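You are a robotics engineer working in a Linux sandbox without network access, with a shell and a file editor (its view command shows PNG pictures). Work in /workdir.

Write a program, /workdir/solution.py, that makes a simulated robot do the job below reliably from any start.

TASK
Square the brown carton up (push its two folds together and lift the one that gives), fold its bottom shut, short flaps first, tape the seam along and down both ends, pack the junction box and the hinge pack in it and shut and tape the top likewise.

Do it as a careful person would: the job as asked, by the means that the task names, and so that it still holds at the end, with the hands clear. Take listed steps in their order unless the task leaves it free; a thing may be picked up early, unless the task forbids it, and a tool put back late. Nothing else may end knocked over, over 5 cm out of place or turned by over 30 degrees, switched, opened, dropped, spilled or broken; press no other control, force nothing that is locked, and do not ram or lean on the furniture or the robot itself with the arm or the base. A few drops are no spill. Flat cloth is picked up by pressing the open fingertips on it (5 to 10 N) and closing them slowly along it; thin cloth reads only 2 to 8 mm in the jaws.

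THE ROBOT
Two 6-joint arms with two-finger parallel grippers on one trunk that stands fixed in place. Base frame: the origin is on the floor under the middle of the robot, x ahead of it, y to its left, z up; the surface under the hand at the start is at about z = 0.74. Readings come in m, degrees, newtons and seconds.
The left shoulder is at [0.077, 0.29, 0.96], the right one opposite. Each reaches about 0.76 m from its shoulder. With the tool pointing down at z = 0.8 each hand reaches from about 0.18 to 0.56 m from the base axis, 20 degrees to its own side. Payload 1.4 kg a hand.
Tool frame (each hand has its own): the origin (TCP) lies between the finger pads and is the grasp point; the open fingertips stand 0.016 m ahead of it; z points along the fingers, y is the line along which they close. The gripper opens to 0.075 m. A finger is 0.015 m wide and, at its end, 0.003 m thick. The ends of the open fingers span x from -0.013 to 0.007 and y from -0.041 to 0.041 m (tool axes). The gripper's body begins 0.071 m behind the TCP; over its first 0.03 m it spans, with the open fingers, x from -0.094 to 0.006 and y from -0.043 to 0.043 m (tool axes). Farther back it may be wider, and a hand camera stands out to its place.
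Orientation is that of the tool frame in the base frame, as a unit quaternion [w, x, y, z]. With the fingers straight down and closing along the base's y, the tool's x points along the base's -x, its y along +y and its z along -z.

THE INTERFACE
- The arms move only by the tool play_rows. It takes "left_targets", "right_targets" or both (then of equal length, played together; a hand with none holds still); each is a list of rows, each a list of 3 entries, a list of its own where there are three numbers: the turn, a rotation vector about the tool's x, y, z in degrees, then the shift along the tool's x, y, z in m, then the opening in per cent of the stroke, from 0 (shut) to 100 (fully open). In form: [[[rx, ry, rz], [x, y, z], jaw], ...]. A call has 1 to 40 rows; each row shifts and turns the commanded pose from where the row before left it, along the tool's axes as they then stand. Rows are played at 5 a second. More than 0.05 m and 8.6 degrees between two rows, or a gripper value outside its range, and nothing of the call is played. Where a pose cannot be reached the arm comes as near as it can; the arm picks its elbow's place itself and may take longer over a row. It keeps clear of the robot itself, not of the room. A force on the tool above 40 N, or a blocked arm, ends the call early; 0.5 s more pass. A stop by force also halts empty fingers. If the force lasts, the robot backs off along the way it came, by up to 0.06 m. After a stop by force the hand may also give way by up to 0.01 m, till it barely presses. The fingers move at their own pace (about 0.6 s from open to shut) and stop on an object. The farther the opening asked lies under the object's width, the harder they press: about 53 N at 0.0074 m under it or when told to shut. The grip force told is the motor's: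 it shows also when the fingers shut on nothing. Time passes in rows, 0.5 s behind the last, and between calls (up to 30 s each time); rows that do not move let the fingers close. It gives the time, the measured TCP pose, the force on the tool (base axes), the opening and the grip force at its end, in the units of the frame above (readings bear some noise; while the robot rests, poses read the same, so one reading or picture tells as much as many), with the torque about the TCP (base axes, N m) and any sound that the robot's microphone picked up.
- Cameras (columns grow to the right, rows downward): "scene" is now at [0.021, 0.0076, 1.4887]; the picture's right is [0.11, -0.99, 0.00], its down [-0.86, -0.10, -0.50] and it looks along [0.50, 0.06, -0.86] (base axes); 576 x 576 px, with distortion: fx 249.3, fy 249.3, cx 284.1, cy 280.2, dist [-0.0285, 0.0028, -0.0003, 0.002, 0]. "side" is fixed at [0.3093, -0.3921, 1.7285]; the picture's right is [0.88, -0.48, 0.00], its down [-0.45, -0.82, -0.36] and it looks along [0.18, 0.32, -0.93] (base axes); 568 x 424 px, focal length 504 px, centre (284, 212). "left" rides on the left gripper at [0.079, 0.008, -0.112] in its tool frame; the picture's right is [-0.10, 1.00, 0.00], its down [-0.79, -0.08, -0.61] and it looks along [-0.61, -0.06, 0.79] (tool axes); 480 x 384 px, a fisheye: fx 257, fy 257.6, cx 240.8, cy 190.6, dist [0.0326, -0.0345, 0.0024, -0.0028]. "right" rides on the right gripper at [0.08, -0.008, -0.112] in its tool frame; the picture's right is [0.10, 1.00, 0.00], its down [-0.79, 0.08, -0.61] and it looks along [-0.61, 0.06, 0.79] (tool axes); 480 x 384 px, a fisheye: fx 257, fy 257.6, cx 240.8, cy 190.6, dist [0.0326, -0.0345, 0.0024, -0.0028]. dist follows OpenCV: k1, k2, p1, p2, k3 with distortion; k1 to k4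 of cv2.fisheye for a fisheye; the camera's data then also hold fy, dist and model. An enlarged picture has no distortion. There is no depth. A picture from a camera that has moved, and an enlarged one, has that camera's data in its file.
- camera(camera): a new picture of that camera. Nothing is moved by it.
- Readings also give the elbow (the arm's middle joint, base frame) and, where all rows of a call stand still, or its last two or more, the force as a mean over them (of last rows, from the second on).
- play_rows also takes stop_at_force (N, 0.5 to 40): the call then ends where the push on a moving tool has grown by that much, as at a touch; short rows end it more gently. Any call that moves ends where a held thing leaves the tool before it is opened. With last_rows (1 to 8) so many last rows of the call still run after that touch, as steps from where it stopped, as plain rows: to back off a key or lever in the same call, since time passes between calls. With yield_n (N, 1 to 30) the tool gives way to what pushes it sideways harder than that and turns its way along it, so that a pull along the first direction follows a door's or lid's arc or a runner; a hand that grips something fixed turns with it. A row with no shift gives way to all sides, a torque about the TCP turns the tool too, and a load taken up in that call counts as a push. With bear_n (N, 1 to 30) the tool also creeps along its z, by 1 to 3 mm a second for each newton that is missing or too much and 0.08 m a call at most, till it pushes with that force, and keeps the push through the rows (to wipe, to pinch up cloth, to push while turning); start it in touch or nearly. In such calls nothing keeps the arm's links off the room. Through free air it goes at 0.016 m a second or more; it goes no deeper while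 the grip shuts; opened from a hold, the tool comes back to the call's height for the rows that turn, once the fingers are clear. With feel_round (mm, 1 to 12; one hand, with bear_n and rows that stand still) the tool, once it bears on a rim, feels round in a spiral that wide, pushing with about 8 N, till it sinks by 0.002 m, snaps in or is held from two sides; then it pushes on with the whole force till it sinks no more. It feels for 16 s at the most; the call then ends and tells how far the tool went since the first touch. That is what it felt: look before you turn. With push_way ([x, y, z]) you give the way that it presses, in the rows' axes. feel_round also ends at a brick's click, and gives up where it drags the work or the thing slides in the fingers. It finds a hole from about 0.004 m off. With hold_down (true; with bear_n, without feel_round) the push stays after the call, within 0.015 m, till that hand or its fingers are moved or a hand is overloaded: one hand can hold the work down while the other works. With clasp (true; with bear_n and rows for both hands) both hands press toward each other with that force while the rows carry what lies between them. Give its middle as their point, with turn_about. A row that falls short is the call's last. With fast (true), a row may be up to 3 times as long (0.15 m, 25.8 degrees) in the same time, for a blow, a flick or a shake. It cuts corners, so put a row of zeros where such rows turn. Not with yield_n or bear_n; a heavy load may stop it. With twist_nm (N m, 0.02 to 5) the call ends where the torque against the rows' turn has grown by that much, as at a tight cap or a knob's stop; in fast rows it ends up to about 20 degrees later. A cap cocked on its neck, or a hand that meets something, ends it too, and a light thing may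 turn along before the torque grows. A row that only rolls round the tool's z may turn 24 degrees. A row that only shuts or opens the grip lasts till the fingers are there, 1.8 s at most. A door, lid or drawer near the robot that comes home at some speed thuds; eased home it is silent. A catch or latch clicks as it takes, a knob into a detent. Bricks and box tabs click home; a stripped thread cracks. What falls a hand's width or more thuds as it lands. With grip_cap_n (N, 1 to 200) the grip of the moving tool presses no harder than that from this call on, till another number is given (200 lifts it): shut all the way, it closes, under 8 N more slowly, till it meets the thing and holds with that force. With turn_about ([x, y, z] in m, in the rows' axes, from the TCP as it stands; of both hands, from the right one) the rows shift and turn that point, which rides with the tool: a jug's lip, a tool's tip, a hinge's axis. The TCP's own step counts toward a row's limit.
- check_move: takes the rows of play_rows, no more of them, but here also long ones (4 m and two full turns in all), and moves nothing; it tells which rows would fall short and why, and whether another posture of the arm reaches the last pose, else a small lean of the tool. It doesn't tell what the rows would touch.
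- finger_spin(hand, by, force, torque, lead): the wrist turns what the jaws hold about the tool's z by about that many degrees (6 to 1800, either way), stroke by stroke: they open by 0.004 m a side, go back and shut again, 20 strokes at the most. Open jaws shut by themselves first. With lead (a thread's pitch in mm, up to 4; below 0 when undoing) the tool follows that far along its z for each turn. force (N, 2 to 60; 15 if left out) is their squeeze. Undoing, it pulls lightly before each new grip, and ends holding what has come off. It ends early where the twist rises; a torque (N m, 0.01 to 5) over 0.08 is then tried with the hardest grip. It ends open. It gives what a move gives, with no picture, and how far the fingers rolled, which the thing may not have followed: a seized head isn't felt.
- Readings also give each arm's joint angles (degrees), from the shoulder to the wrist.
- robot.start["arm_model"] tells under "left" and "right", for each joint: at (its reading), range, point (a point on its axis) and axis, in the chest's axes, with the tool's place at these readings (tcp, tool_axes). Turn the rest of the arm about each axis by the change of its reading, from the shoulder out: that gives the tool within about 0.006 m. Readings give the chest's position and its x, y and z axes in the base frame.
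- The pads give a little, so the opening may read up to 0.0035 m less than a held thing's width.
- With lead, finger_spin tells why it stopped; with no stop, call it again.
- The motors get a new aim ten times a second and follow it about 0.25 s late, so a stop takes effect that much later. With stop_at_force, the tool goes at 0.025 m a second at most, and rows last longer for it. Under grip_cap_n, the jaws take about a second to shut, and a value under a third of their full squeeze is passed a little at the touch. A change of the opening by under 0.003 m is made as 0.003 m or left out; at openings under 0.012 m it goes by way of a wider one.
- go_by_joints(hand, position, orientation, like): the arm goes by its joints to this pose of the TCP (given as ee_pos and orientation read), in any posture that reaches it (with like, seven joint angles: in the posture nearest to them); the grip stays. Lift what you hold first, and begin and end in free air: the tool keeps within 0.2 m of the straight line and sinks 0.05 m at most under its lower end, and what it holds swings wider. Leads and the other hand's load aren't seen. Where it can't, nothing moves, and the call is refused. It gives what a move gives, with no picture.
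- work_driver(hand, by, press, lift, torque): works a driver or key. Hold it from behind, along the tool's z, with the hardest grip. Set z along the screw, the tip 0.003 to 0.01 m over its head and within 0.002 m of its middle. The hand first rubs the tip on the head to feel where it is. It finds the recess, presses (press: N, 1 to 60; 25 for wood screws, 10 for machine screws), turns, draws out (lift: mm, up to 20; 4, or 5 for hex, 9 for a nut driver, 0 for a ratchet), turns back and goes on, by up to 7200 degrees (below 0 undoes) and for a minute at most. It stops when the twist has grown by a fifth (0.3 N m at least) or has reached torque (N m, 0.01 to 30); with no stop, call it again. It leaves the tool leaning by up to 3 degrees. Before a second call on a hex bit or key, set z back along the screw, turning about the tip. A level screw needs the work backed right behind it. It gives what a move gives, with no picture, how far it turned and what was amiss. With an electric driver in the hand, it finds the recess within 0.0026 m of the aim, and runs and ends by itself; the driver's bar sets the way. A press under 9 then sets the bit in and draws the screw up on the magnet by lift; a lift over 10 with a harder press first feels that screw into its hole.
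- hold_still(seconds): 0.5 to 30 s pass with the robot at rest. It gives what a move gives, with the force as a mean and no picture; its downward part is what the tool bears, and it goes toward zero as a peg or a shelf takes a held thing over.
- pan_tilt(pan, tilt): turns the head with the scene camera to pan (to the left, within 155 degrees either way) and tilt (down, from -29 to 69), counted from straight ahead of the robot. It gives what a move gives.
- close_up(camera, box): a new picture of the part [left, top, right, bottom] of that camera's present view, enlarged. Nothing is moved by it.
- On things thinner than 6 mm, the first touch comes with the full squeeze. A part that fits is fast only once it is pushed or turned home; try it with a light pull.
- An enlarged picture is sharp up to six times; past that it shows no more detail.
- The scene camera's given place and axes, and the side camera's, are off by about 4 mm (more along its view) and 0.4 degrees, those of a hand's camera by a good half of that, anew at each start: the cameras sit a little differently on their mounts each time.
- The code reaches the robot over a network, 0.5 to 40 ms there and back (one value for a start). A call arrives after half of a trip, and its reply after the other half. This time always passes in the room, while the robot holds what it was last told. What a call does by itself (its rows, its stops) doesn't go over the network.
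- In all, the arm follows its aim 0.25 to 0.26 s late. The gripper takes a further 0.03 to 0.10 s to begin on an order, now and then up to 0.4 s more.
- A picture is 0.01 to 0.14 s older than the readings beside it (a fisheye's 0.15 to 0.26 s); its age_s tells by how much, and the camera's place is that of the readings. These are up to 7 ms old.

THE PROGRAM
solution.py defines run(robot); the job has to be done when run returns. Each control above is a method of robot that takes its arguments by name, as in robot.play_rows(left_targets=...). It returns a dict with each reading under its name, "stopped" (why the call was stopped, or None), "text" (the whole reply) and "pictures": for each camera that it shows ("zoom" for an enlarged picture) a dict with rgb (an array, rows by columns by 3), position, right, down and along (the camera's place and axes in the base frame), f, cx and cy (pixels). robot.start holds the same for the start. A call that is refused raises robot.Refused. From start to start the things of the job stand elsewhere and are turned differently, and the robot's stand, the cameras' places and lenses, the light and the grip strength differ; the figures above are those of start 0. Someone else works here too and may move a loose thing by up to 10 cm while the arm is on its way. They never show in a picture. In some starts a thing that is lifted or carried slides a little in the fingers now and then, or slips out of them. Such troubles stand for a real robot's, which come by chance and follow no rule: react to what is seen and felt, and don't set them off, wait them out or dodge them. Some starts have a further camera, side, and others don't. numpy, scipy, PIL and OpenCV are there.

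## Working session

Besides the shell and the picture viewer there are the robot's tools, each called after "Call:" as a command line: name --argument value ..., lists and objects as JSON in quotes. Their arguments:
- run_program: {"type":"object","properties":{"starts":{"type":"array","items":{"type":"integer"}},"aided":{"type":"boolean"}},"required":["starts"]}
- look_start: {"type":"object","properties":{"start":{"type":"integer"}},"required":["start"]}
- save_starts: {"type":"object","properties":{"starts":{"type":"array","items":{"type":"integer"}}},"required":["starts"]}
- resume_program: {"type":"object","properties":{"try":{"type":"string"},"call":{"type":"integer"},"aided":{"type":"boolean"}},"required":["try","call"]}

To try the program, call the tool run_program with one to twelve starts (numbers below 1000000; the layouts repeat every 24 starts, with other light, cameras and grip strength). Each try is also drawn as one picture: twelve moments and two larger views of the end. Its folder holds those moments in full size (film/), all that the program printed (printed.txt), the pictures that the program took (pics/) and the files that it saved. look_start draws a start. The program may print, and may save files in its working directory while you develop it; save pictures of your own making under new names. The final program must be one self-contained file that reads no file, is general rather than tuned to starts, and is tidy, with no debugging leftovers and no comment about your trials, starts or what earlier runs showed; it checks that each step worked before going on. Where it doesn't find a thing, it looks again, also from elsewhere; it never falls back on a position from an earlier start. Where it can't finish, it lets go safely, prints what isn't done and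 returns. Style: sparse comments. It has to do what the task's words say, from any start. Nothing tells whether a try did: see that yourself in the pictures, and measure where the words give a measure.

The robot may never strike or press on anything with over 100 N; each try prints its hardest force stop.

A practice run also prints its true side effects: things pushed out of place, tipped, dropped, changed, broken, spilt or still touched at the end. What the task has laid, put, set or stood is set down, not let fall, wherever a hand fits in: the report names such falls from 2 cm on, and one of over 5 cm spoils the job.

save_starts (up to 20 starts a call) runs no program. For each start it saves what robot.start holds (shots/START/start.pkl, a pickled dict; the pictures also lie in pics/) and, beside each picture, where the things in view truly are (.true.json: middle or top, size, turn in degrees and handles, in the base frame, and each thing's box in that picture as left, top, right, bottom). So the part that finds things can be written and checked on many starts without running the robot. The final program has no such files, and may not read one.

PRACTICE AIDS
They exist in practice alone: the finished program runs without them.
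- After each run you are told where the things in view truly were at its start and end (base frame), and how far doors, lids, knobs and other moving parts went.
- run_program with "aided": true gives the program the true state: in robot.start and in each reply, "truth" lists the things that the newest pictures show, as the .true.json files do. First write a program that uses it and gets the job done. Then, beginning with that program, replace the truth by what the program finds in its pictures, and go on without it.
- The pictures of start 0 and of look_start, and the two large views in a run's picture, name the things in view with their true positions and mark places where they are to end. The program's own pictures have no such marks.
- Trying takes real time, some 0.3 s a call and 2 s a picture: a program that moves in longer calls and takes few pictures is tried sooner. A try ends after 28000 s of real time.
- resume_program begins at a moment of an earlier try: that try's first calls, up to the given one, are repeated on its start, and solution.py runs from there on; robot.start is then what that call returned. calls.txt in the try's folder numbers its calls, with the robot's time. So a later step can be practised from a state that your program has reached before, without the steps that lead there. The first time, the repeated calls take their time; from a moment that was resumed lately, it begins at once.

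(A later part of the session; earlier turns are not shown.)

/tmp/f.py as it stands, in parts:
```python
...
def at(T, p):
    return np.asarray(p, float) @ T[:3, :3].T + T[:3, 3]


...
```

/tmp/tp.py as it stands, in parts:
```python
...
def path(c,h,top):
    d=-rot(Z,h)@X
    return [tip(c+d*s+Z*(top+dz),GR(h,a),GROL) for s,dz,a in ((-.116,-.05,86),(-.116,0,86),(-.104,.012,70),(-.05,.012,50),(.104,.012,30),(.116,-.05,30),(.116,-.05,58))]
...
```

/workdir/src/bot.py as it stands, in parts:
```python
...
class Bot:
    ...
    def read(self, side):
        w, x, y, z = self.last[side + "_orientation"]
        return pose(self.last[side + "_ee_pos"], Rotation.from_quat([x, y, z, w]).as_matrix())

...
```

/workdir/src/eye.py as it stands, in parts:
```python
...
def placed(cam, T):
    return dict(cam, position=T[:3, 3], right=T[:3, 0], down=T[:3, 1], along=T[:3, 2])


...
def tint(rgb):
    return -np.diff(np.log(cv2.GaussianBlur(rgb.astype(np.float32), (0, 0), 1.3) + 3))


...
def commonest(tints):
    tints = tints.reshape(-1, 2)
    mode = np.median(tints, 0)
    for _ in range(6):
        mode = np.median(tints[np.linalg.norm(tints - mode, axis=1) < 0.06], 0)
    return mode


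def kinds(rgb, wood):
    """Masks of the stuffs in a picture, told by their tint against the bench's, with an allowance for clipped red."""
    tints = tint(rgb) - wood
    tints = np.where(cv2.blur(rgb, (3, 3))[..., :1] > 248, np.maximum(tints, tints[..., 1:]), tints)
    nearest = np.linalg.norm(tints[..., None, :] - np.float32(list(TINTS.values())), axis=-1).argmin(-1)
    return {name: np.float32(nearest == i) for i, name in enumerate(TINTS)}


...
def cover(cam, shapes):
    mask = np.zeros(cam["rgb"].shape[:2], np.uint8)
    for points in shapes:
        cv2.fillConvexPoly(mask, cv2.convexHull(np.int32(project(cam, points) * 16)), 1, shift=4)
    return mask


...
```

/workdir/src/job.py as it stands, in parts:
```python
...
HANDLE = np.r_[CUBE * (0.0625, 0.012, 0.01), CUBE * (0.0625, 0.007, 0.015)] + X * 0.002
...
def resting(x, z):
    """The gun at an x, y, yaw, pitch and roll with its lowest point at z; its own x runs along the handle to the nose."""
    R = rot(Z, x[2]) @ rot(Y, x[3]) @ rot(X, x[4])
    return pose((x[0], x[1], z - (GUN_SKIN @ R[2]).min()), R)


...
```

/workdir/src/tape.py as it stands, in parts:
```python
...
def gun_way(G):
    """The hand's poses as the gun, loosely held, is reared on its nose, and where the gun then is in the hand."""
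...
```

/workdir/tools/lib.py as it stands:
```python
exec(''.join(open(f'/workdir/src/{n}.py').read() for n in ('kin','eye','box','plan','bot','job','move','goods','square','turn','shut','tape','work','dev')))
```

```bash
cd /workdir && cp final_148.py solution.py; for r in 149 150 151 152; do echo == $r; grep -a "right_opening\|right_finger\|right_ee\|right_joint\|handle\|heard" runs/${r}_start203/out.txt | cut -c1-400; done; python3 -c "
import cv2,numpy as np,glob
rows=[]
for c in ('right','zoom'):
    rows.append(np.hstack([cv2.resize(cv2.imread(sorted(glob.glob(f'runs/{r}_start203/pics/*{c}.png'))[-1]),(480,440)) for r in (149,150,151,152)]))
cv2.imwrite('v/b.png',np.vstack(rows))"
```

```text
== 149
right_ee_pos: [0.3817, -0.634, 0.9791]
right_opening: 0.0218
right_finger_force: 51.9
right_joint angles: [-56.0, 6.0, 0.0, 130.2, -28.7, 59.5, -6.3]
{'name': 'red tape gun', 'centre': [0.446, -0.647, 0.908], 'size': [0.307, 0.125, 0.058], 'yaw': -23.0, 'tilt': 56, 'foot_top_z': [0.763, 1.054], 'handles': [[0.391, -0.642, 0.986]]}
handle in hand [-0.0099 -0.003   0.0096] centre [0.0528 0.0121 0.0801]
== 150
right_ee_pos: [0.3421, -0.3725, 0.9549]
right_opening: 0.0218
right_finger_force: 53.0
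right_joint angles: [-44.8, -11.4, 0.0, 143.1, 10.6, 33.2, 19.8]
{'name': 'red tape gun', 'centre': [0.322, -0.258, 0.898], 'size': [0.307, 0.125, 0.058], 'yaw': 110.0, 'tilt': 109, 'foot_top_z': [0.762, 1.034], 'handles': [[0.347, -0.344, 0.93]]}
handle in hand [ 0.0284 -0.0049  0.0251] centre [0.1195 0.0078 0.0491]
== 151
right_ee_pos: [0.4001, -0.2022, 1.1124]
right_opening: 0.0218
right_finger_force: 53.0
right_joint angles: [1.0, -23.9, 0.0, 119.4, 23.3, 70.0, 57.5]
{'name': 'red tape gun', 'centre': [0.369, -0.089, 1.061], 'size': [0.307, 0.125, 0.058], 'yaw': 115.0, 'tilt': 112, 'foot_top_z': [0.929, 1.192], 'handles': [[0.4, -0.174, 1.089]]}
handle in hand [ 0.0299 -0.005   0.0206] centre [0.122  0.0077 0.0384]
== 152
right_ee_pos: [0.3923, -0.6437, 1.0081]
right_opening: 0.0218
right_finger_force: 22.3
right_joint angles: [-55.7, 7.0, 0.0, 131.9, -42.2, 59.1, -6.9]
{'name': 'red tape gun', 'centre': [0.427, -0.654, 0.885], 'size': [0.307, 0.125, 0.058], 'yaw': -54.0, 'tilt': 80, 'foot_top_z': [0.723, 1.046], 'handles': [[0.409, -0.656, 0.978]]}
handle in hand [ 0.0281 -0.0026  0.0232] centre [0.1184 0.0121 0.048 ]
```

View /workdir/v/b.png

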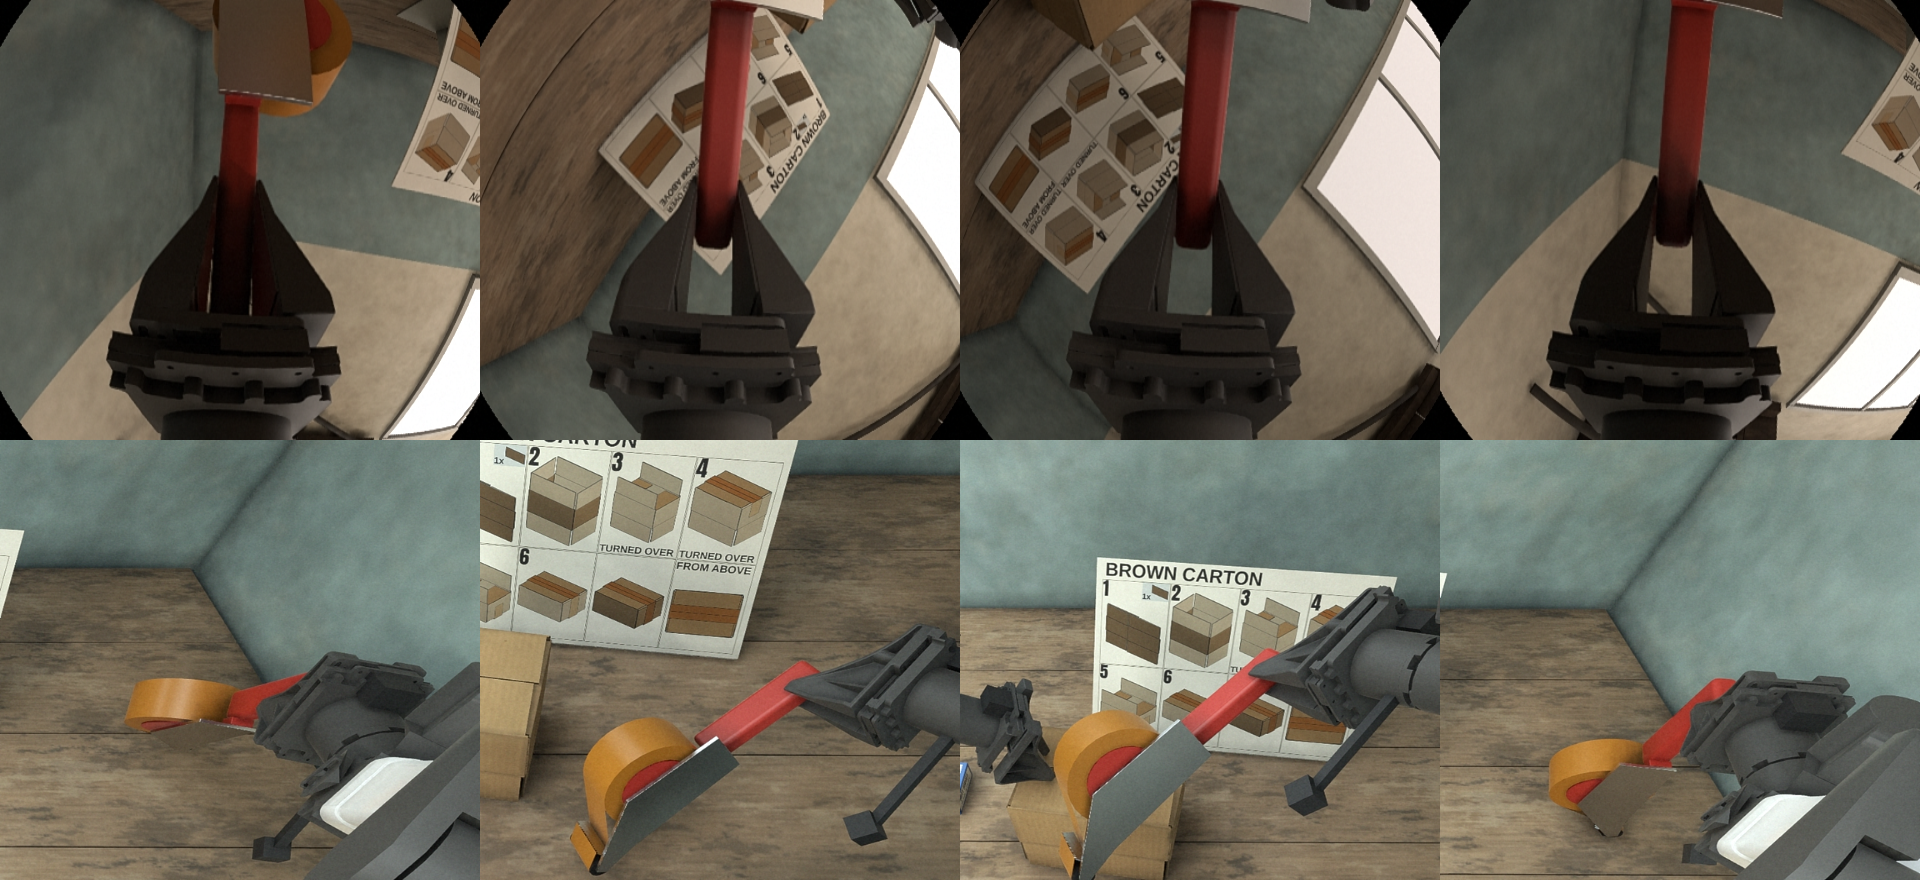

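```bash
cd /workdir && grep -ac "recover the roller" runs/1[0-4]*/out.txt | grep -v ":0"; ls runs/1[0-4]*/out.txt | wc -l; cat src/job.py
```

```text
166


ORIGIN = np.zeros(3)
SIGN = {"left": 1, "right": -1}
PARK = {"left": pose((0.2, 0.47, 1.0), down(50, 10)), "right": pose((0.12, -0.5, 1.0), down(-70, 10))}
SURVEY = ((0.44, 0.12, -0.28, 0.92, 0, 15, 0), (0.33, 0.12, -0.22, 0.97, -20, 30, -20), (0.36, 0.3, -0.48, 0.9, -50, 20, -50),
          (0.48, 0.28, -0.44, 0.88, -85, 5, -85), (0.5, 0.24, -0.2, 0.95, -60, 45, -10), (0.44, 0.2, -0.08, 0.9, -95, 35, -80),
          (0.5, 0.14, -0.12, 0.88, -25, 40, -30), (0.42, -0.04, -0.34, 0.9, -10, 45, -75), (0.42, 0.07, -0.33, 0.9, 55, 20, -20),
          (0.46, 0.26, -0.42, 0.85, -85, 52, -5))
GOODS = {"hinge pack": vec(0.085, 0.05, 0.034) / 2, "junction box": vec(0.102, 0.054, 0.042) / 2}


def drum(radius, middle, *heights):
    return np.array([(x, y, z) for x, y in zip(*arc(radius, np.arange(0, 360, 15))) for z in heights]) + middle


ROLL, ROLLER, NOSE, GUN_MIDDLE = vec(0.126, 0.027, 0), vec(0.2345, -0.0335, 0), vec(0.246, 0, -0.029), vec(0.11, 0.015, 0)
HANDLE = np.r_[CUBE * (0.0625, 0.012, 0.01), CUBE * (0.0625, 0.007, 0.015)] + X * 0.002
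PLATE = np.array([(x, y, -0.029) for x, y in ((0.05, -0.015), (0.05, 0.04), (0.16, 0.04), (0.235, -0.04))])
RED, TAPE, STEEL = 1, 2, 3
GUN_SHAPES = ((HANDLE, RED), (drum(0.036, ROLL, 0.025), RED), (drum(0.013, ROLL, 0.03), RED), (drum(0.036, ROLL, -0.025), RED),
              (drum(0.055, ROLL, -0.024, 0.024), TAPE), (drum(0.012, ROLLER, -0.024, 0.024), TAPE), (PLATE, STEEL))
GUN_SKIN = np.vstack([shape for shape, _ in GUN_SHAPES])
GUN_PARTS = (ORIGIN, (0.064, 0.013, 0.016)), (ROLL, (0.055, 0.055, 0.029)), ((0.21, -0.022, 0), (0.038, 0.025, 0.029))
GUN_TILTS = (0, 0), (-5, 180), (49, -90), (14, -90), (-21, -90), (-6, 90)


def resting(x, z):
    """The gun at an x, y, yaw, pitch and roll with its lowest point at z; its own x runs along the handle to the nose."""
    R = rot(Z, x[2]) @ rot(Y, x[3]) @ rot(X, x[4])
    return pose((x[0], x[1], z - (GUN_SKIN @ R[2]).min()), R)


def draw_gun(cam, G):
    eye, picture = at(inv(G), cam["position"]), np.zeros(cam["rgb"].shape[:2], np.uint8)
    order = lambda middle: (round(middle[2], 3) * eye[2], -np.linalg.norm(middle - eye))
    for shape, stuff in sorted(GUN_SHAPES, key=lambda part: order(part[0].mean(0))):
        cv2.fillConvexPoly(picture, cv2.convexHull(np.int32(project(cam, at(G, shape)) * 16)), stuff, shift=4)
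    return picture


def planar(x, z):
    return pose((x[0], x[1], z), rot(Z, x[2]))


def corners(solids):
    return [at(P, CUBE * half) for P, half in solids]


class Job:
    def __init__(self, bot):
        self.bot, self.robot = bot, bot.robot
        self.z, self.things, self.carton = 0.74, {}, None

    def move(self, jaws=None, rest=0, **goals):
        self.bot.play(**{s: self.bot.swing(s, T) for s, T in goals.items()}, jaws=jaws, rest=rest)

    def zoom(self, point, size):
        u, v = project(self.scene, point)
        half = size / 2 * self.scene["f"] / ((point - self.scene["position"]) @ self.scene["along"])
        box = np.clip([u - half, v - half, u + half, v + half], 0, self.pixels).round().astype(int).tolist()
        cam = self.robot.close_up(camera="scene", box=box)["pictures"]["zoom"]
        return placed({k: cam[k] for k in ("rgb", "f", "cx", "cy")}, view(self.scene))

    def look(self, point, size):
        """An enlarged picture with masks of what stands on the bench in it."""
        cam = self.zoom(point, size)
        clear = 1 - cover(cam, corners([self.leaflet]))
        free = 1 - cover(cam, [part for s in SIDES for part in limbs(s, self.bot.hand(s), self.bot.opening(s))])
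        bench, above = (cover(cam, [np.r_[self.outline, self.outline + Z * h]]) & free for h in (0, 0.06))
        stuff = kinds(cam["rgb"], self.wood)
        masks = {name: mask * clear for name, mask in stuff.items()}
        self.latest = dict(cam, shade=shade(cam["rgb"]), bench=bench, above=above, pale=stuff["grey"] + stuff["blue"], **masks)
        return self.latest

    def overview(self, y):
        return self.look(vec(0.52, y / 2 - 0.05, self.z), 1.2)

    def glance(self, side):
        mount, wood = self.eyes[side]
        cam = placed(dict(self.robot.camera(camera=side)["pictures"][side].items()), self.bot.hand(side) @ mount)
        return dict(cam, **kinds(cam["rgb"], wood))

    def chart(self, top):
        """Finds the bench's near left corner and the leaflet in the top view; gives where the bench is bare."""
        self.wood = commonest(tint(top[200:480, 300:900]))
        stuff = kinds(top, self.wood)
        front = front_edge(top, stuff, vec(0.55, -0.15, self.z))
        x, y, _ = np.moveaxis(at(inv(front), grid(self.z)), -1, 0)
        wooden = np.histogram(y, np.arange(0, 1, 0.005), weights=(1 - stuff["grey"] - stuff["blue"]) * (abs(x - 0.25) < 0.25))[0]
        end = 0.005 * np.argmax(wooden < 0.35 * wooden.max())
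        self.bench, y = front @ pose(Y * end), y - end
        wood, paper = (cv2.morphologyEx(np.uint8(stuff[kind] * (x > near) * (x < 0.62) * (y < -edge) * (y > -1.1)), cv2.MORPH_OPEN, np.ones((5, 5)))
                       for kind, near, edge in (("wood", 0.005, 0.005), ("grey", 0.2, 0.02)))
        self.outline = np.array([grid(self.z)[i, j] for (j, i), in cv2.convexHull(cv2.findNonZero(wood))])
        outline = max(cv2.findContours(paper, cv2.RETR_EXTERNAL, cv2.CHAIN_APPROX_SIMPLE)[0], key=cv2.contourArea)
        ring = [grid(self.z)[i, j] for (j, i), in cv2.approxPolyDP(cv2.convexHull(outline), 6, True)]
        a, b = max(zip(ring, np.roll(ring, -1, 0)), key=lambda edge: edge[1][1] - edge[0][1])
        self.foot = pose((a + b) / 2, rot(Z, heading(b - a) - 90))
        self.leaflet = self.foot @ pose(R=rot(Y, 27)) @ pose((0.008, 0, 0.148)), vec(0.012, np.linalg.norm(b - a) / 2 + 0.005, 0.155)
        return (stuff["wood"] > 0) & (x > 0) & (y < 0)

    def survey(self):
        bot = self.bot
        self.move(**PARK)
        self.robot.pan_tilt(pan=-10, tilt=58)
        self.scene = dict(self.robot.camera(camera="scene")["pictures"]["scene"].items())
        self.pixels = len(self.scene["rgb"])
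        cams = [self.scene] + [self.zoom(vec(0.52, y, self.z), 0.55) for y in (0.2, -0.48, -0.14)]
        top = mosaic(cams, self.z)
        bare = cv2.medianBlur(np.uint8(self.chart(top)), 9) > 0
        shots, slips = [], {s: [] for s in SIDES}
        for x, *ys, z, yaw, lean, toward in SURVEY:
            goals = {s: pose((x, y, z), down(SIGN[s] * yaw, lean, SIGN[s] * toward)) for s, y in zip(SIDES, ys)}
            near = max(0.05 - clearance(s, T, [self.leaflet], 0.075, bot.cargo[s]) for s, T in goals.items())
            self.move(rest=1, **{s: shifted(T, -X * max(near, 0) * 1.3) for s, T in goals.items()})
            for s in SIDES:
                cam = dict(self.robot.camera(camera=s)["pictures"][s].items())
                q, mount = ik(s, bot.read(s))[0], inv(bot.read(s)) @ view(cam)
                guess = placed(cam, fk(s, q + np.mean(slips[s] or [0], 0)) @ mount)
                found = locate(guess, top, self.z, bare, (30 if slips[s] else 80, 8, 3))
                if found:
                    shots.append((s, q, mount, cam, *found[1:]))
                    slips[s].append(ik(s, view(found[0]) @ inv(mount))[0] - q)
        if min(map(len, slips.values())) < 3:
            raise Halt("the hand cameras do not make out the bench")
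        doubt = [max(1, np.linalg.norm(logm(fk(s, np.mean(slips[s], 0))[:3, :3] @ FLANGE.T)) / 0.055) for s in SIDES]
        self.scene, self.z, bot.errors = calibrate(self.scene, self.z, shots, doubt)
        self.chart(mosaic([placed(cam, view(self.scene)) for cam in cams], self.z))
        self.scene.pop("rgb")
        SLIP.update({s: arm[:6] for s, arm in bot.errors.items()})
        print("calib", [len(s[4]) for s in shots], np.round(doubt, 1), "z", round(self.z, 4), [np.degrees(a[:6]).round(1) for a in bot.errors.values()]); self.shots = shots if hasattr(bot, "fake") else None
        bot.cmd = {s: bot.hand(s) for s in SIDES}
        self.eyes = {s: (nudged(mount, bot.errors[s][18:]), np.median(tint(cam["rgb"])[tuple(np.int32(pixels).T[::-1])], 0))
                     for s, _, mount, cam, _, pixels in shots[::-1]}
        self.move(**PARK)
        self.G = self.find_gun(self.overview(-0.6))[1]
        cam = self.overview(-0.1)
        self.carton = self.find_flat(self.look(self.find_flat(cam)[:3, 3] - Z * 0.07, 0.5)), 2, np.zeros(8)
        for name in GOODS:
            self.things[name] = self.find_good(cam, name)[1:]
            self.good(name)
        self.gun_place = self.gun()

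    def find_flat(self, cam):
        shapes = corners((pose(Z * (SHORT / 2 + BOARD)) @ P, half) for P, half in boards(2, np.zeros(8)))
        weight = cam["card"] - cam["wood"]
        _, x = seek(cam, lambda x: covered(cam, at(planar(x, self.z), shapes), weight), cam["card"], Z * self.z, 0.25, range(-180, 0, 15))
        slots = np.array([(-0.03, v, 0.011) for v in np.r_[0.055:0.11:0.005, -0.11:-0.055:0.005]])
        light = lambda x: np.min([sample(cam, at(planar(x, self.z), slots + X * u)[None])[0].mean() for u in np.arange(-0.004, 0.0041, 0.001)])
        return planar(min(x, x + (0, 0, 180), key=light), self.z + SHORT / 2 + BOARD)

    def find_good(self, cam, name):
        """The junction box is a mirror: only its top differs from the bench."""
        others = cover(cam, corners((P, half + 0.002) for n, (P, half) in self.things.items() if n != name))
        K, angle, flaps = self.carton
        screened = cover(cam, [board for board in at(K, corners(boards(angle, flaps))) if board[:, 2].max() > self.z + 0.08])
        pale, found = (cam["grey"] + cam["blue"]) * np.float32(0.3 * cam["bench"] + 0.7 * cam["above"]) * (1 - others), []
        blue, printed = cam["blue"] * (cam["shade"][..., :2].sum(-1) < -0.09), name == "hinge pack"
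        weight = pale - cam["wood"] + cam["card"] * (1.3 * screened - 1) + blue * (1 if printed else -1)
        for half, doubt in ((GOODS[name], 0), (GOODS[name][[0, 2, 1]], 0.06)):
            def score(x):
                box = at(planar(x, self.z + half[2]), CUBE * half)
                return cv2.mean(weight, cover(cam, [box if printed else box[1::2]]))[0] + contrast(cam, box[[1, 3, 7, 5, 1]])
            clue = pale * cam["bench"] * (1 - screened) * (blue if printed else 1)
            value, x = seek(cam, score, clue, Z * (self.z + 1.6 * half[2]), 0.07, range(0, 180, 15), 3)
            found.append((value - doubt, planar(x, self.z + half[2]), half))
        return max(found, key=lambda one: one[0])

    def find_gun(self, cam):
        """The gun lying flat or, where the picture is plainly against that, at whatever tilt."""
        seen = kinds(cam["rgb"], self.wood)
        stuff = np.uint8(seen["red"] + 2 * seen["tape"] + 3 * seen["wood"])
        worth = (-0.3, 1, -1, -1), (-0.1, -0.5, 0.5, -0.5), (0, -0.5, -0.5, 0)
        score = lambda x: (tally(x) * worth).sum()
        share = lambda x: score(x) / max(tally(x).sum(1) @ np.max(worth, 1), 0.004 * cam["f"] ** 2)

        def tally(x):
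            drawn = draw_gun(cam, resting(x, self.z))
            return cv2.calcHist([drawn, stuff], [0, 1], drawn, [3, 4], [1, 4, 0, 4])

        def place(tilt, along, size):
            middle = at(resting([0, 0, 0, *tilt], self.z + along / 4), (along, along / 5, 0))
            return np.r_[seek(cam, lambda x: score([*x, *tilt]), seen["red"], middle, size, range(-180, 180, 15))[1], tilt]

        x, steps = place(GUN_TILTS[0], 0.07, 0.2), vec(0.01, 0.01, 4, 12, 15)
        if share(x) < 0.78 and seen["red"].sum() > 100:
            fits = [climb(score, place(tilt, *seed), steps)[1] for tilt in GUN_TILTS for seed in ((0, 0.07), (0.06, 0.2))]
            value, tilted = climb(score, max(fits, key=score), -steps)
            x = tilted if value > 1.08 * score(x) else x
        return share(x), resting(x, self.z)

    def find_carton(self, cam, K, angle, flaps):
        weight, posture = cam["card"] - cam["wood"], pose(Z * K[2, 3], K[:3, :3])
        shapes = at(posture, corners(boards(angle, flaps)))
        score = lambda x, shapes: covered(cam, at(planar(x, 0), shapes), weight) / cam["f"] ** 2
        _, x = seek(cam, lambda x: score(x, shapes), cam["card"], shapes.mean((0, 1)), 0.22, range(-36, 37, 12))
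        x = climb(lambda x: score(x, at(posture, corners(boards(x[3], flaps)))), np.r_[x, angle], vec(0.004, 0.004, 2, 4))[1]
        mask = cover(cam, at(planar(x, 0) @ posture, corners(boards(x[3], flaps))))
        seen = (cam["card"] * mask).sum()
        return (seen - (cam["wood"] * mask).sum()) / max((cam["card"] * (cam["bench"] | mask)).sum(), 0.4 * mask.sum(), 1), planar(x, 0) @ posture, x[3], flaps

    def search(self, name, find, point, size, enough):
        """Looks where the thing was, and failing that over the whole bench with the arms drawn aside."""
        found = find(self.look(point, size))
        if found[0] < enough:
            print("!! again", name, found[0])
            self.stand_back()
            found = max((find(self.look(p, size)) for p in (find(self.overview(point[1]))[1][:3, 3], point)), key=lambda one: one[0])
        if np.linalg.norm(found[1][:2, 3] - point[:2]) > size / 4:
            print("!! moved", name); found = find(self.look(found[1][:3, 3], size))
        if found[0] < enough * 0.8:
            raise Halt(f"the {name} is not to be seen")
        if found[0] < enough * 1.1: print(f"<{name} {found[0]:.2f}>", end=" ")
        return found[1:]

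    def good(self, name):
        self.things[name] = self.search(name, lambda cam: self.find_good(cam, name), self.things[name][0][:3, 3], 0.32, 1.35)
        return self.things[name]

    def gun(self):
        self.G, = self.search("tape gun", self.find_gun, at(self.G, X * 0.06), 0.45, 0.55)
        return self.G

    def see(self, *beliefs):
        """The carton's pose, the angle of its walls and those of its flaps, in whichever believed posture fits best."""
        beliefs = beliefs or [self.carton]
        find = lambda cam: max((self.find_carton(cam, *belief) for belief in beliefs), key=lambda found: found[0])
        K, angle, flaps = self.search("carton", find, beliefs[0][0][:3, 3], 0.46, 0.85)
        if K[1, 0] > 0 and K[2, 1] > 0.7:
            K, flaps = K @ pose((0, 0, arc(SHORT, angle)[1] - SHORT), rot(Y, 180)), flaps[[2, 3, 0, 1, 6, 7, 4, 5]]
        self.carton = K, angle, flaps
        return self.carton

    def find_flaps(self, cam, K, angle, flaps):
        """The upper flaps' angles; a short flap under a folded long one counts as shut."""
        found = flaps.copy()
        for i in (4, 6, 5, 7) * 2:
            if i % 2:
                options = [90] if max(found[[4, 6]]) > 24 else range(0, 106, 3)
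            else:
                options = [*(range(39, 52, 3) if i == 6 and found[4] > 80 else range(-33, 64, 3)), 90]
            found[i] = self.find_flap(cam, K, angle, bent(found, {i: flaps[i]}), i, options)
        return found

    def see_flaps(self):
        for _ in range(2):
            K, angle, flaps = self.see()
            if min(flaps[4:]) > 85 and self.taped(-0.01, 0.01) > 0.8:
                break
            self.carton = K, angle, self.find_flaps(self.latest, K, angle, flaps); print("flaps", self.carton[2][4:])
            if abs(self.carton[2] - flaps)[::2].max() < 8:
                break

    def taped(self, start, end):
        """The share of this stretch of the seam that is redder than the card beside it, or gleams."""
        K, cam = self.carton[0], self.latest
        strips = at(K, [[(u, HEIGHT, k * v) for u in np.linspace(start, last, 40)] for v, last in ((0.008, end), (0.048, 0.09)) for k in (-1, 1)])
        red, light = (sample(cam, strips, cam[layer])[0][..., 0] for layer in ("shade", "rgb"))
        share = np.mean((red[:2] > np.median(red[2:]) + 0.05) | (light[:2] > np.median(light[2:]) * 1.09)); print("taped", round(share, 2))
        return share

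    def find_flap(self, cam, K, angle, flaps, i, options):
        """An upper flap's angle by the edges between the boards; near the believed one unless the picture is plainly against that."""
        (below, beside), weight = edges(cam), (cam["card"] - cam["wood"]) / 10
        sheets = [(K @ P, half + X * BOARD) for P, half in boards(angle, bent(flaps, {i: 0}))]
        P, half = sheets.pop(4 + i)
        layers = np.array([0 * weight] + [nearness(cam, *sheet) for sheet in sheets])
        front, others = layers.max(0), np.uint8(layers.argmax(0))

        def score(a):
            faces = np.where(nearness(cam, P @ pose(-Y * FLAP / 2, rot(X, a)) @ pose(Y * FLAP / 2), half) > front, np.uint8(99), others)
            borders = below[1:][faces[1:] != faces[:-1]].sum() + beside[:, 1:][faces[:, 1:] != faces[:, :-1]].sum()
            return borders + weight[faces > 0].sum() + 40 / (1 + ((a - flaps[i]) / 15) ** 2)
        return max(options, key=score)
```

```bash
cd /workdir && cat src/eye.py; cat exp/e75.py
```

```text
def view(cam):
    return pose(cam["position"], frame(cam["along"], cam["down"]))


def placed(cam, T):
    return dict(cam, position=T[:3, 3], right=T[:3, 0], down=T[:3, 1], along=T[:3, 2])


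def project(cam, P):
    x, y, z = np.moveaxis(at(inv(view(cam)), P), -1, 0)
    if cam.get("model") == "fisheye":
        r = np.hypot(x, y) + 1e-12
        t = np.minimum(np.arctan2(r, z), 1.3)
        s = t * np.polyval([*cam["dist"][::-1], 1], t * t) / r
        x, y = x * s, y * s
    else:
        x, y = x / z, y / z
        if "dist" in cam:
            k1, k2, p1, p2, k3 = cam["dist"]
            r = x * x + y * y
            s = np.polyval([k3, k2, k1, 1], r)
            x, y = x * s + 2 * p1 * x * y + p2 * (r + 2 * x * x), y * s + p1 * (r + 2 * y * y) + 2 * p2 * x * y
    return np.stack([cam["cx"] + cam["f"] * x, cam["cy"] + cam.get("fy", cam["f"]) * y], -1) - 0.5


def sample(cam, P, image=None):
    """The picture's colours at a grid of points, and where it shows them."""
    uv = project(cam, P).astype(np.float32)
    image = cam["rgb"] if image is None else image
    h, w = image.shape[:2]
    seen = (uv[..., 0] > 1) & (uv[..., 0] < w - 2) & (uv[..., 1] > 1) & (uv[..., 1] < h - 2)
    if cam.get("model") == "fisheye":
        seen &= np.hypot(uv[..., 0] - cam["cx"], uv[..., 1] - cam["cy"]) < cam["f"]
    return cv2.remap(image, uv[..., 0], uv[..., 1], cv2.INTER_LINEAR, borderMode=cv2.BORDER_REPLICATE), seen


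CELL = 0.00125
CORNER = vec(0.1, -0.85)


def grid(z):
    x, y = np.meshgrid(CORNER[0] + CELL * np.arange(680), CORNER[1] + CELL * np.arange(1120), indexing="ij")
    return np.stack([x, y, np.full_like(x, z)], -1)


def mosaic(cams, z):
    G = grid(z)
    top = np.zeros(G.shape, np.uint8)
    for cam in cams:
        image, seen = sample(cam, G)
        top[seen] = image[seen]
    return top


def grain(rgb):
    g = np.log(rgb.astype(np.float32).sum(-1) + 20)
    return np.clip(cv2.GaussianBlur(g, (0, 0), 1.2) - cv2.GaussianBlur(g, (0, 0), 5), -0.08, 0.08)


def nudged(T, d):
    return pose(T[:3, 3] + d[:3], expm(d[3:6]) @ T[:3, :3])


def locate(cam, top, z, usable, reaches=(44, 8, 3)):
    """Matches a hand picture to the table's grain: the camera as it truly stands, table points and their pixels."""
    G, ref, half = grid(z), grain(top), 16
    for reach in reaches:
        image, seen = sample(cam, G)
        ray = G - cam["position"]
        seen &= np.linalg.norm(ray, axis=-1) < 2.2 * abs(ray[0, 0, 2])
        good = cv2.erode((seen & usable).astype(np.uint8), np.ones((2 * half, 2 * half), np.uint8))
        mine, m = grain(image), half + reach
        a, b = [], []
        for i in range(m, G.shape[0] - m, 14):
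            for j in range(m, G.shape[1] - m, 14):
                if not good[i, j]:
                    continue
                score = cv2.matchTemplate(ref[i - m:i + m + 1, j - m:j + m + 1], mine[i - half:i + half + 1, j - half:j + half + 1], cv2.TM_CCOEFF_NORMED)
                p, q = np.unravel_index(score.argmax(), score.shape)
                if score[p, q] > (0.55 if reach > 10 else 0.75) and 0 < p < 2 * reach and 0 < q < 2 * reach:
                    peak = [(s[2] - s[0]) / (4 * s[1] - 2 * s[0] - 2 * s[2] + 1e-9) for s in (score[p - 1:p + 2, q], score[p, q - 1:q + 2])]
                    a.append(G[i, j])
                    b.append(G[i, j] + CELL * vec(p - reach + peak[0], q - reach + peak[1], 0))
        if len(a) < 15:
            return None
        a, b = np.array(a), np.array(b)
        keep = cv2.findHomography(a[:, :2] * 1000, b[:, :2] * 1000, cv2.RANSAC, 3 if reach > 10 else 1.2)[1].ravel() > 0
        if keep.sum() < 15:
            return None
        points, pixels, V = b[keep], project(cam, a[keep]), view(cam)
        fit = least_squares(lambda d: np.r_[(project(placed(cam, nudged(V, d)), points) - pixels).ravel(), d[:3] * 50, d[3:] * 10], np.zeros(6), loss="soft_l1")
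        cam = placed(cam, nudged(V, fit.x))
    return cam, points, pixels


def truer(side, q, arm):
    """The tool's true pose at read joint angles."""
    T = fk(side, q + slip(side, q, arm))
    return shifted(T, arm[9:18].reshape(3, 3) @ (at(T, -TCP) - BASE[side] - AMID))


def joints(side, T, arm):
    q = ik(side, shifted(T, -arm[9:18].reshape(3, 3) @ (at(T, -TCP) - BASE[side] - AMID)))[0]
    return q - slip(side, q - slip(side, q - arm[:6], arm), arm)


def calibrate(scene, z, shots, doubt):
    """Fits the scene camera's place, the table's height, each arm's errors and its camera's mount to matched pictures."""
    arms = [np.r_[vec(0.01, 0.01, 0.015), k * vec(0.05, 0.04, 0.05), [0.009 * k] * 3, [0.005 * k] * 9, [0.002] * 3, [0.004] * 3] for k in doubt]
    spread = np.r_[[0.004] * 3, [0.007] * 3, 0.01, *arms, ([0.0008] * 3 + [0.003] * 3) * len(shots)]

    def errors(x, side, q, mount, cam, points, pixels):
        eye, some = scene["position"] + x[:3], slice(None, None, len(points) // 30 + 1)
        ray = (points[some] - scene["position"]) @ expm(x[3:6]).T
        T = nudged(truer(side, q, x[7:]), x[31:]) @ nudged(mount, x[25:])
        return (project(placed(cam, T), eye + ray * (z + x[6] - eye[2]) / ray[:, 2:]) - pixels[some]).ravel() / 0.35

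    x = np.zeros(len(spread))
    for n in range(5):
        H, g = np.diag(spread ** -2), x / spread ** 2
        for i, shot in enumerate(shots):
            mine = np.r_[:7, 7 + 24 * SIDES.index(shot[0]) + np.arange(24), 55 + 6 * i + np.arange(6)]
            r = errors(x[mine], *shot)
            J = np.array([errors(x[mine] + d, *shot) - r for d in np.eye(len(mine)) * 1e-6]) / 1e-6
            weighed = J / np.hypot(1, r / 3 * (n > 1))
            H[np.ix_(mine, mine)] += weighed @ J.T
            g[mine] += weighed @ r
        x -= np.linalg.solve(H, g)
    return placed(scene, nudged(view(scene), x)), z + x[6], dict(left=x[7:31], right=x[31:55])


TINTS = dict(wood=(0, 0), card=(0.045, 0.14), tape=(0.29, 0.62), red=(0.62, -0.14), grey=(-0.11, -0.125), blue=(-0.3, -0.38))


def tint(rgb):
    return -np.diff(np.log(cv2.GaussianBlur(rgb.astype(np.float32), (0, 0), 1.3) + 3))


def shade(rgb):
    return np.dstack([tint(rgb), np.log(cv2.GaussianBlur(rgb.sum(-1, dtype=np.float32), (0, 0), 0.8) + 20) / 5])


def commonest(tints):
    tints = tints.reshape(-1, 2)
    mode = np.median(tints, 0)
    for _ in range(6):
        mode = np.median(tints[np.linalg.norm(tints - mode, axis=1) < 0.06], 0)
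    return mode


def kinds(rgb, wood):
    """Masks of the stuffs in a picture, told by their tint against the bench's, with an allowance for clipped red."""
    tints = tint(rgb) - wood
    tints = np.where(cv2.blur(rgb, (3, 3))[..., :1] > 248, np.maximum(tints, tints[..., 1:]), tints)
    nearest = np.linalg.norm(tints[..., None, :] - np.float32(list(TINTS.values())), axis=-1).argmin(-1)
    return {name: np.float32(nearest == i) for i, name in enumerate(TINTS)}


def front_edge(top, stuff, start):
    """The first long step along the bench's grain on the way from start to the robot; its x points into the bench."""
    bare = (cv2.erode(stuff["wood"], np.ones((25, 25))) > 0) & (grid(0)[..., 0] > start[0] - 0.1)
    dx, dy = np.gradient(grain(top))
    yaws = np.degrees(np.angle(((dx + 1j * dy)[bare] ** 2).sum())) / 2 + np.arange(-3, 3.1, 0.5)
    back, shades, steps = np.arange(0, 0.45, 0.002), np.dstack([shade(cv2.medianBlur(top, 9)), stuff["grey"]]), []
    lattice = np.stack(np.broadcast_arrays(-back[:, None], np.linspace(-0.4, 0.45, 120), 0), -1)
    for yaw in yaws:
        i, j = np.moveaxis(np.float32((at(pose(start, rot(Z, yaw)), lattice)[..., :2] - CORNER) / CELL), -1, 0)
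        strip = cv2.remap(shades, j, i, cv2.INTER_NEAREST)
        steps.append(np.percentile(np.linalg.norm((strip[6:] - strip[:-6])[..., :3], axis=-1) + 0.04 * strip[6:, :, 3], 30, axis=1))
    first = np.argmax(np.max(steps, 0) > 0.035)
    return pose(start, rot(Z, yaws[np.array(steps)[:, first:first + 3].sum(1).argmax()])) @ pose(-X * back[first + 6])


def cover(cam, shapes):
    mask = np.zeros(cam["rgb"].shape[:2], np.uint8)
    for points in shapes:
        cv2.fillConvexPoly(mask, cv2.convexHull(np.int32(project(cam, points) * 16)), 1, shift=4)
    return mask


def covered(cam, shapes, weight):
    mask = cover(cam, shapes)
    return cv2.mean(weight, mask)[0] * cv2.countNonZero(mask)


def contrast(cam, ring):
    """How plainly the picture changes across a chain of edges, from 0 to 1."""
    ends = project(cam, ring)
    along = np.diff(ends, axis=0)[:, None]
    across = along[..., ::-1] * (2, -2) / np.linalg.norm(along, axis=-1, keepdims=True)
    spots = ends[:-1, None] + along * np.linspace(0.05, 0.95, 20)[:, None]
    a, b = (cv2.remap(cam["shade"], np.float32(spots + k * across), None, cv2.INTER_LINEAR, borderMode=cv2.BORDER_REPLICATE) for k in (1, -1))
    return np.tanh(np.linalg.norm(a - b, axis=-1) / 0.15).mean()


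def lifted(cam, pixel, z):
    ray = view(cam)[:3, :3] @ ((pixel[0] + 0.5 - cam["cx"]) / cam["f"], (pixel[1] + 0.5 - cam["cy"]) / cam["f"], 1)
    return cam["position"] + ray * (z - cam["position"][2]) / ray[2]


def climb(score, x, steps):
    simplex = np.r_[np.zeros((1, len(x))), np.eye(len(x))]
    fit = minimize(lambda d: -score(x + d * steps), simplex[0], method="Nelder-Mead", options=dict(initial_simplex=simplex, xatol=0.03, fatol=np.inf))
    return -fit.fun, x + fit.x * steps


def seek(cam, score, clue, middle, size, yaws, tries=1):
    """The x, y and yaw with the best score, for a thing whose middle lies near one of the plainest blobs of the clue."""
    wide, steps, found = int(size * cam["f"] / 0.8), vec(0.012, 0.012, 8), []
    near, far = (cv2.blur(clue, (k * wide,) * 2, borderType=cv2.BORDER_CONSTANT) for k in (1, 3))
    blobs = cv2.blur(near - far, (wide // 2,) * 2)
    for n in range(tries):
        pixel = cv2.minMaxLoc(blobs)[3]
        cv2.circle(blobs, pixel, wide * 2 // 3, 0, -1)
        starts = [vec(*(lifted(cam, pixel, middle[2]) - rot(Z, yaw) @ middle)[:2], yaw) for yaw in yaws]
        found += [climb(score, x, steps) for x in sorted(starts, key=score)[-2 if n else -3:]]
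    return climb(score, max(found, key=lambda one: one[0])[1], -steps / 3)


def slip(side, q, arm):
    """How far the joints truly stand from their readings: offsets, droop, and a shift of the tool as far as the posture allows."""
    points, axes, T = chain(side, q)
    J = np.c_[np.cross(axes, T[:3, 3] - points), axes]
    return arm[:6] + droop(q) + J @ np.linalg.solve(J.T @ J + 0.007 * np.eye(6), np.r_[arm[6:9], 0, 0, 0])


def nearness(cam, P, half):
    """A picture of a sheet's inverse depth."""
    V = inv(view(cam)) @ P
    a, b, c = np.float32(V[:3, 2] / (V[:3, 2] @ V[:3, 3]))
    v, u = (np.float32(np.arange(n) + 0.5 - middle) / np.float32(cam["f"]) for n, middle in zip(cam["rgb"].shape, (cam["cy"], cam["cx"])))
    return (a * u + (b * v + c)[:, None]) * cover(cam, [at(P, CUBE * half * (1, 1, 0))])


def edges(cam):
    """How much each pixel speaks for or against an edge between it and the next one down, and the next one to the right."""
    slopes = [np.linalg.norm(np.gradient(cam["shade"], axis=k) * np.float32([1, 1, 5]), axis=-1) for k in (0, 1)]
    steep = np.hypot(*slopes)
    plain = [cv2.dilate(np.tanh(np.minimum(steep, 2 * s) / 0.06), np.ones(shape)) + 0.3 * np.tanh(s / 0.1) - 0.8 for s, shape in zip(slopes, ((3, 1), (1, 3)))]
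    return np.array(plain) * (1 - cv2.erode(cam["pale"], None)) * (1 - cv2.dilate(cam["tape"], np.ones((9, 9))))
CAP=1500
def run(robot):
    b,j=begin(robot); rng=np.random.default_rng(int(robot.start["left_ee_pos"][0]*1e5)+SEED); left=[None]
    def play_rows(**k):
        b.robot.n+=1
        if b.robot.n>CAP: raise RuntimeError("cap")
        rows=k.get("right_targets")
        if left[0] is not None and j.H is not None and rows:
            for i,r in enumerate(rows):
                left[0]-=np.linalg.norm(r[1])+0.1*np.radians(np.linalg.norm(r[0])) if len(rows)>2 else 0
                if left[0]<0:
                    left[0]=None; n=min(i+3,len(rows)); print(f"\nDROP call {b.robot.n} row {i}/{len(rows)}")
                    k={key:(v[:n] if key.endswith("targets") else v) for key,v in k.items()}
                    k["right_targets"]=[[r[0],r[1],r[2] if m<i else 36] for m,r in enumerate(rows[:n])]
                    robot.play_rows(**k); b.robot.n+=1
                    r=robot.play_rows(right_targets=[[[0,0,0],[0,0,0],0]])
                    r=dict({key:v for key,v in r.items() if key!="pictures"}); r["stopped"]="test: the held thing left the tool"
                    g=[t for t in r["truth"] if "gun" in t["name"]]; print("LANDED",*[(t["centre"],t["yaw"],t["tilt"]) for t in g],r["right_opening"])
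                    return r
        return robot.play_rows(**k)
    b.robot.play_rows=play_rows
    try:
        j.prepare(); j.square(); j.stand(j.site + X * 0.01, (-106, -98))
        for k in range(4):
            left[0]=rng.uniform(0.2,1.15)
            j.tape_half(); print("DONE",k)
            if k<1: j.turn(j.spot,180,1.5)
    except Halt as e: print('HALT',e); j.recover(); j.see()
    finally:
        robot.pan_tilt(pan=120,tilt=0)
SEED=0
```

```bash
cd /workdir && cat tools/off.py; ls runs/147_start131/pics | tr '\n' ' ' | cut -c1-1500; cat runs/147_start131/pics/$(ls runs/147_start131/pics | grep right.json | tail -1); grep -a "swung" runs/14[47]*/out.txt | cut -d: -f2 | sort | uniq -c
```

```text
exec(open('/workdir/tools/lib.py').read())
import glob
class Fake:
    Refused=Exception
    def __init__(s,r): s.start=r
def offline(prefix,n):
    global RESUME
    log=pickle.load(open(sorted(glob.glob(f'/workdir/runs/{prefix}*'))[0]+'/log.pkl','rb'))
    RESUME=[l for l in log if l['n']<=n][-1]
    b,j=begin(Fake(dict(RESUME['r'],pictures={})))
    b.fresh=set(RESUME['fresh'])
    return b,j
def logof(prefix):
    return pickle.load(open(sorted(glob.glob(f'/workdir/runs/{prefix}*'))[0]+'/log.pkl','rb'))
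def truths(n):
    T={}
    for f in glob.glob(f'/workdir/shots/{n}/pics/*.true.json'):
        d=json.load(open(f))
        for t in (d if isinstance(d,list) else d.get('things',[])): T[t['name']]=t
    return T
000_left.json 000_left.png 000_right.json 000_right.png 000_scene.json 000_scene.png 000_side.json 000_side.png 003_scene.json 003_scene.png 004_zoom.json 004_zoom.png 005_zoom.json 005_zoom.png 006_zoom.json 006_zoom.png 008_left.json 008_left.png 009_right.json 009_right.png 012_left.json 012_left.png 013_right.json 013_right.png 016_left.json 016_left.png 017_right.json 017_right.png 019_left.json 019_left.png 020_right.json 020_right.png 023_left.json 023_left.png 024_right.json 024_right.png 026_left.json 026_left.png 027_right.json 027_right.png 030_left.json 030_left.png 031_right.json 031_right.png 033_left.json 033_left.png 034_right.json 034_right.png 037_left.json 037_left.png 038_right.json 038_right.png 041_left.json 041_left.png 042_right.json 042_right.png 045_zoom.json 045_zoom.png 046_zoom.json 046_zoom.png 047_zoom.json 047_zoom.png 048_zoom.json 048_zoom.png 049_zoom.json 049_zoom.png 050_zoom.json 050_zoom.png 051_zoom.json 051_zoom.png 054_zoom.json 054_zoom.png 057_left.json 057_left.png 071_zoom.json 071_zoom.png 073_left.json 073_left.png 087_zoom.json 087_zoom.png 089_zoom.json 089_zoom.png 097_zoom.json 097_zoom.png 100_left.json 100_left.png 113_zoom.json 113_zoom.png 114_zoom.json 114_zoom.png 121_zoom.json 121_zoom.png 122_zoom.json 122_zoom.png 147_zoom.json 147_zoom.png 148_zoom.json 148_zoom.png 174_zoom.json 174_zoom.png 175_zoom.json 175_zoom.png 183_zoom.json 183_zoom.png 196_zoom.json 196_zoom.png 197_zoom.json 197_zoom.png 198_zoom.json 19
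{"position": [0.2651, -0.5934, 0.9052], "right": [0.397, 0.9169, -0.0414], "down": [-0.3185, 0.1798, 0.9307], "along": [0.8608, -0.3564, 0.3634], "f": 257.0, "cx": 240.8, "cy": 190.6, "fy": 257.6, "dist": [0.0326, -0.0345, 0.0024, -0.0028], "model": "fisheye", "age_s": 0.247}      2 swung 0.84
      1 swung 0.86
      1 swung 0.87
      1 swung 0.95
      1 swung 0.98
     34 swung 1.0
```

```bash
cd /workdir && cat > tools/holdset.py <<'EOF'
exec(open('/workdir/tools/off.py').read())
def load(f):
    c=json.load(open(f[:-3]+'json')); c['rgb']=cv2.imread(f)[...,::-1].copy(); return c
S=[]
for d in sorted(glob.glob('/workdir/runs/1[34]*/out.txt')):
    d=d[:-8]
    if 'DONE shut and tape the top' not in open(d+'/out.txt',errors='ignore').read(): continue
    fs=sorted(glob.glob(d+'/pics/*right.png'),key=lambda f:int(os.path.basename(f).split('_')[0]))
    job=pickle.load(open(d+'/log.pkl','rb'))[-1]['job']
    S.append((d.split('/')[-1],load(fs[-1]),*job['eyes']['right']))
w=np.median([commonest(tint(load(f)['rgb'])[20:150,150:330]) for f in sorted(glob.glob('/workdir/runs/148_start203/pics/0[0-4]*right.png'))[1:]],0)
for r in (149,150,151,152):
    S.append((str(r),load(sorted(glob.glob(f'/workdir/runs/{r}_start203/pics/*right.png'))[-1]),S[0][2],w))
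pickle.dump(S,open('/workdir/v/hold.pkl','wb')); print(len(S))
EOF
python3 tools/holdset.py; cat > tools/holdfit.py <<'EOF'
exec(open('/workdir/tools/off.py').read())
S=pickle.load(open('/workdir/v/hold.pkl','rb'))
H=gun_way(resting([0.4,-0.5,0,0,0],0.74))[1]
ims=[]
for name,c,mount,wood in S[-12:]:
    cam=placed(c,mount); cam=dict(cam,**kinds(cam['rgb'],wood))
    im=cam['rgb'][...,::-1].copy()
    for m,col in ((np.uint8(cam['red']),(0,255,0)),(cover(cam,[at(H,HANDLE)]),(255,255,0))):
        cv2.drawContours(im,cv2.findContours(m,cv2.RETR_LIST,cv2.CHAIN_APPROX_NONE)[0],-1,col,1)
    ims.append(im)
cv2.imwrite('/workdir/v/b.png',np.vstack([np.hstack(ims[i:i+4]) for i in range(0,12,4)]))
EOF
python3 tools/holdfit.py
```

```text
15
```

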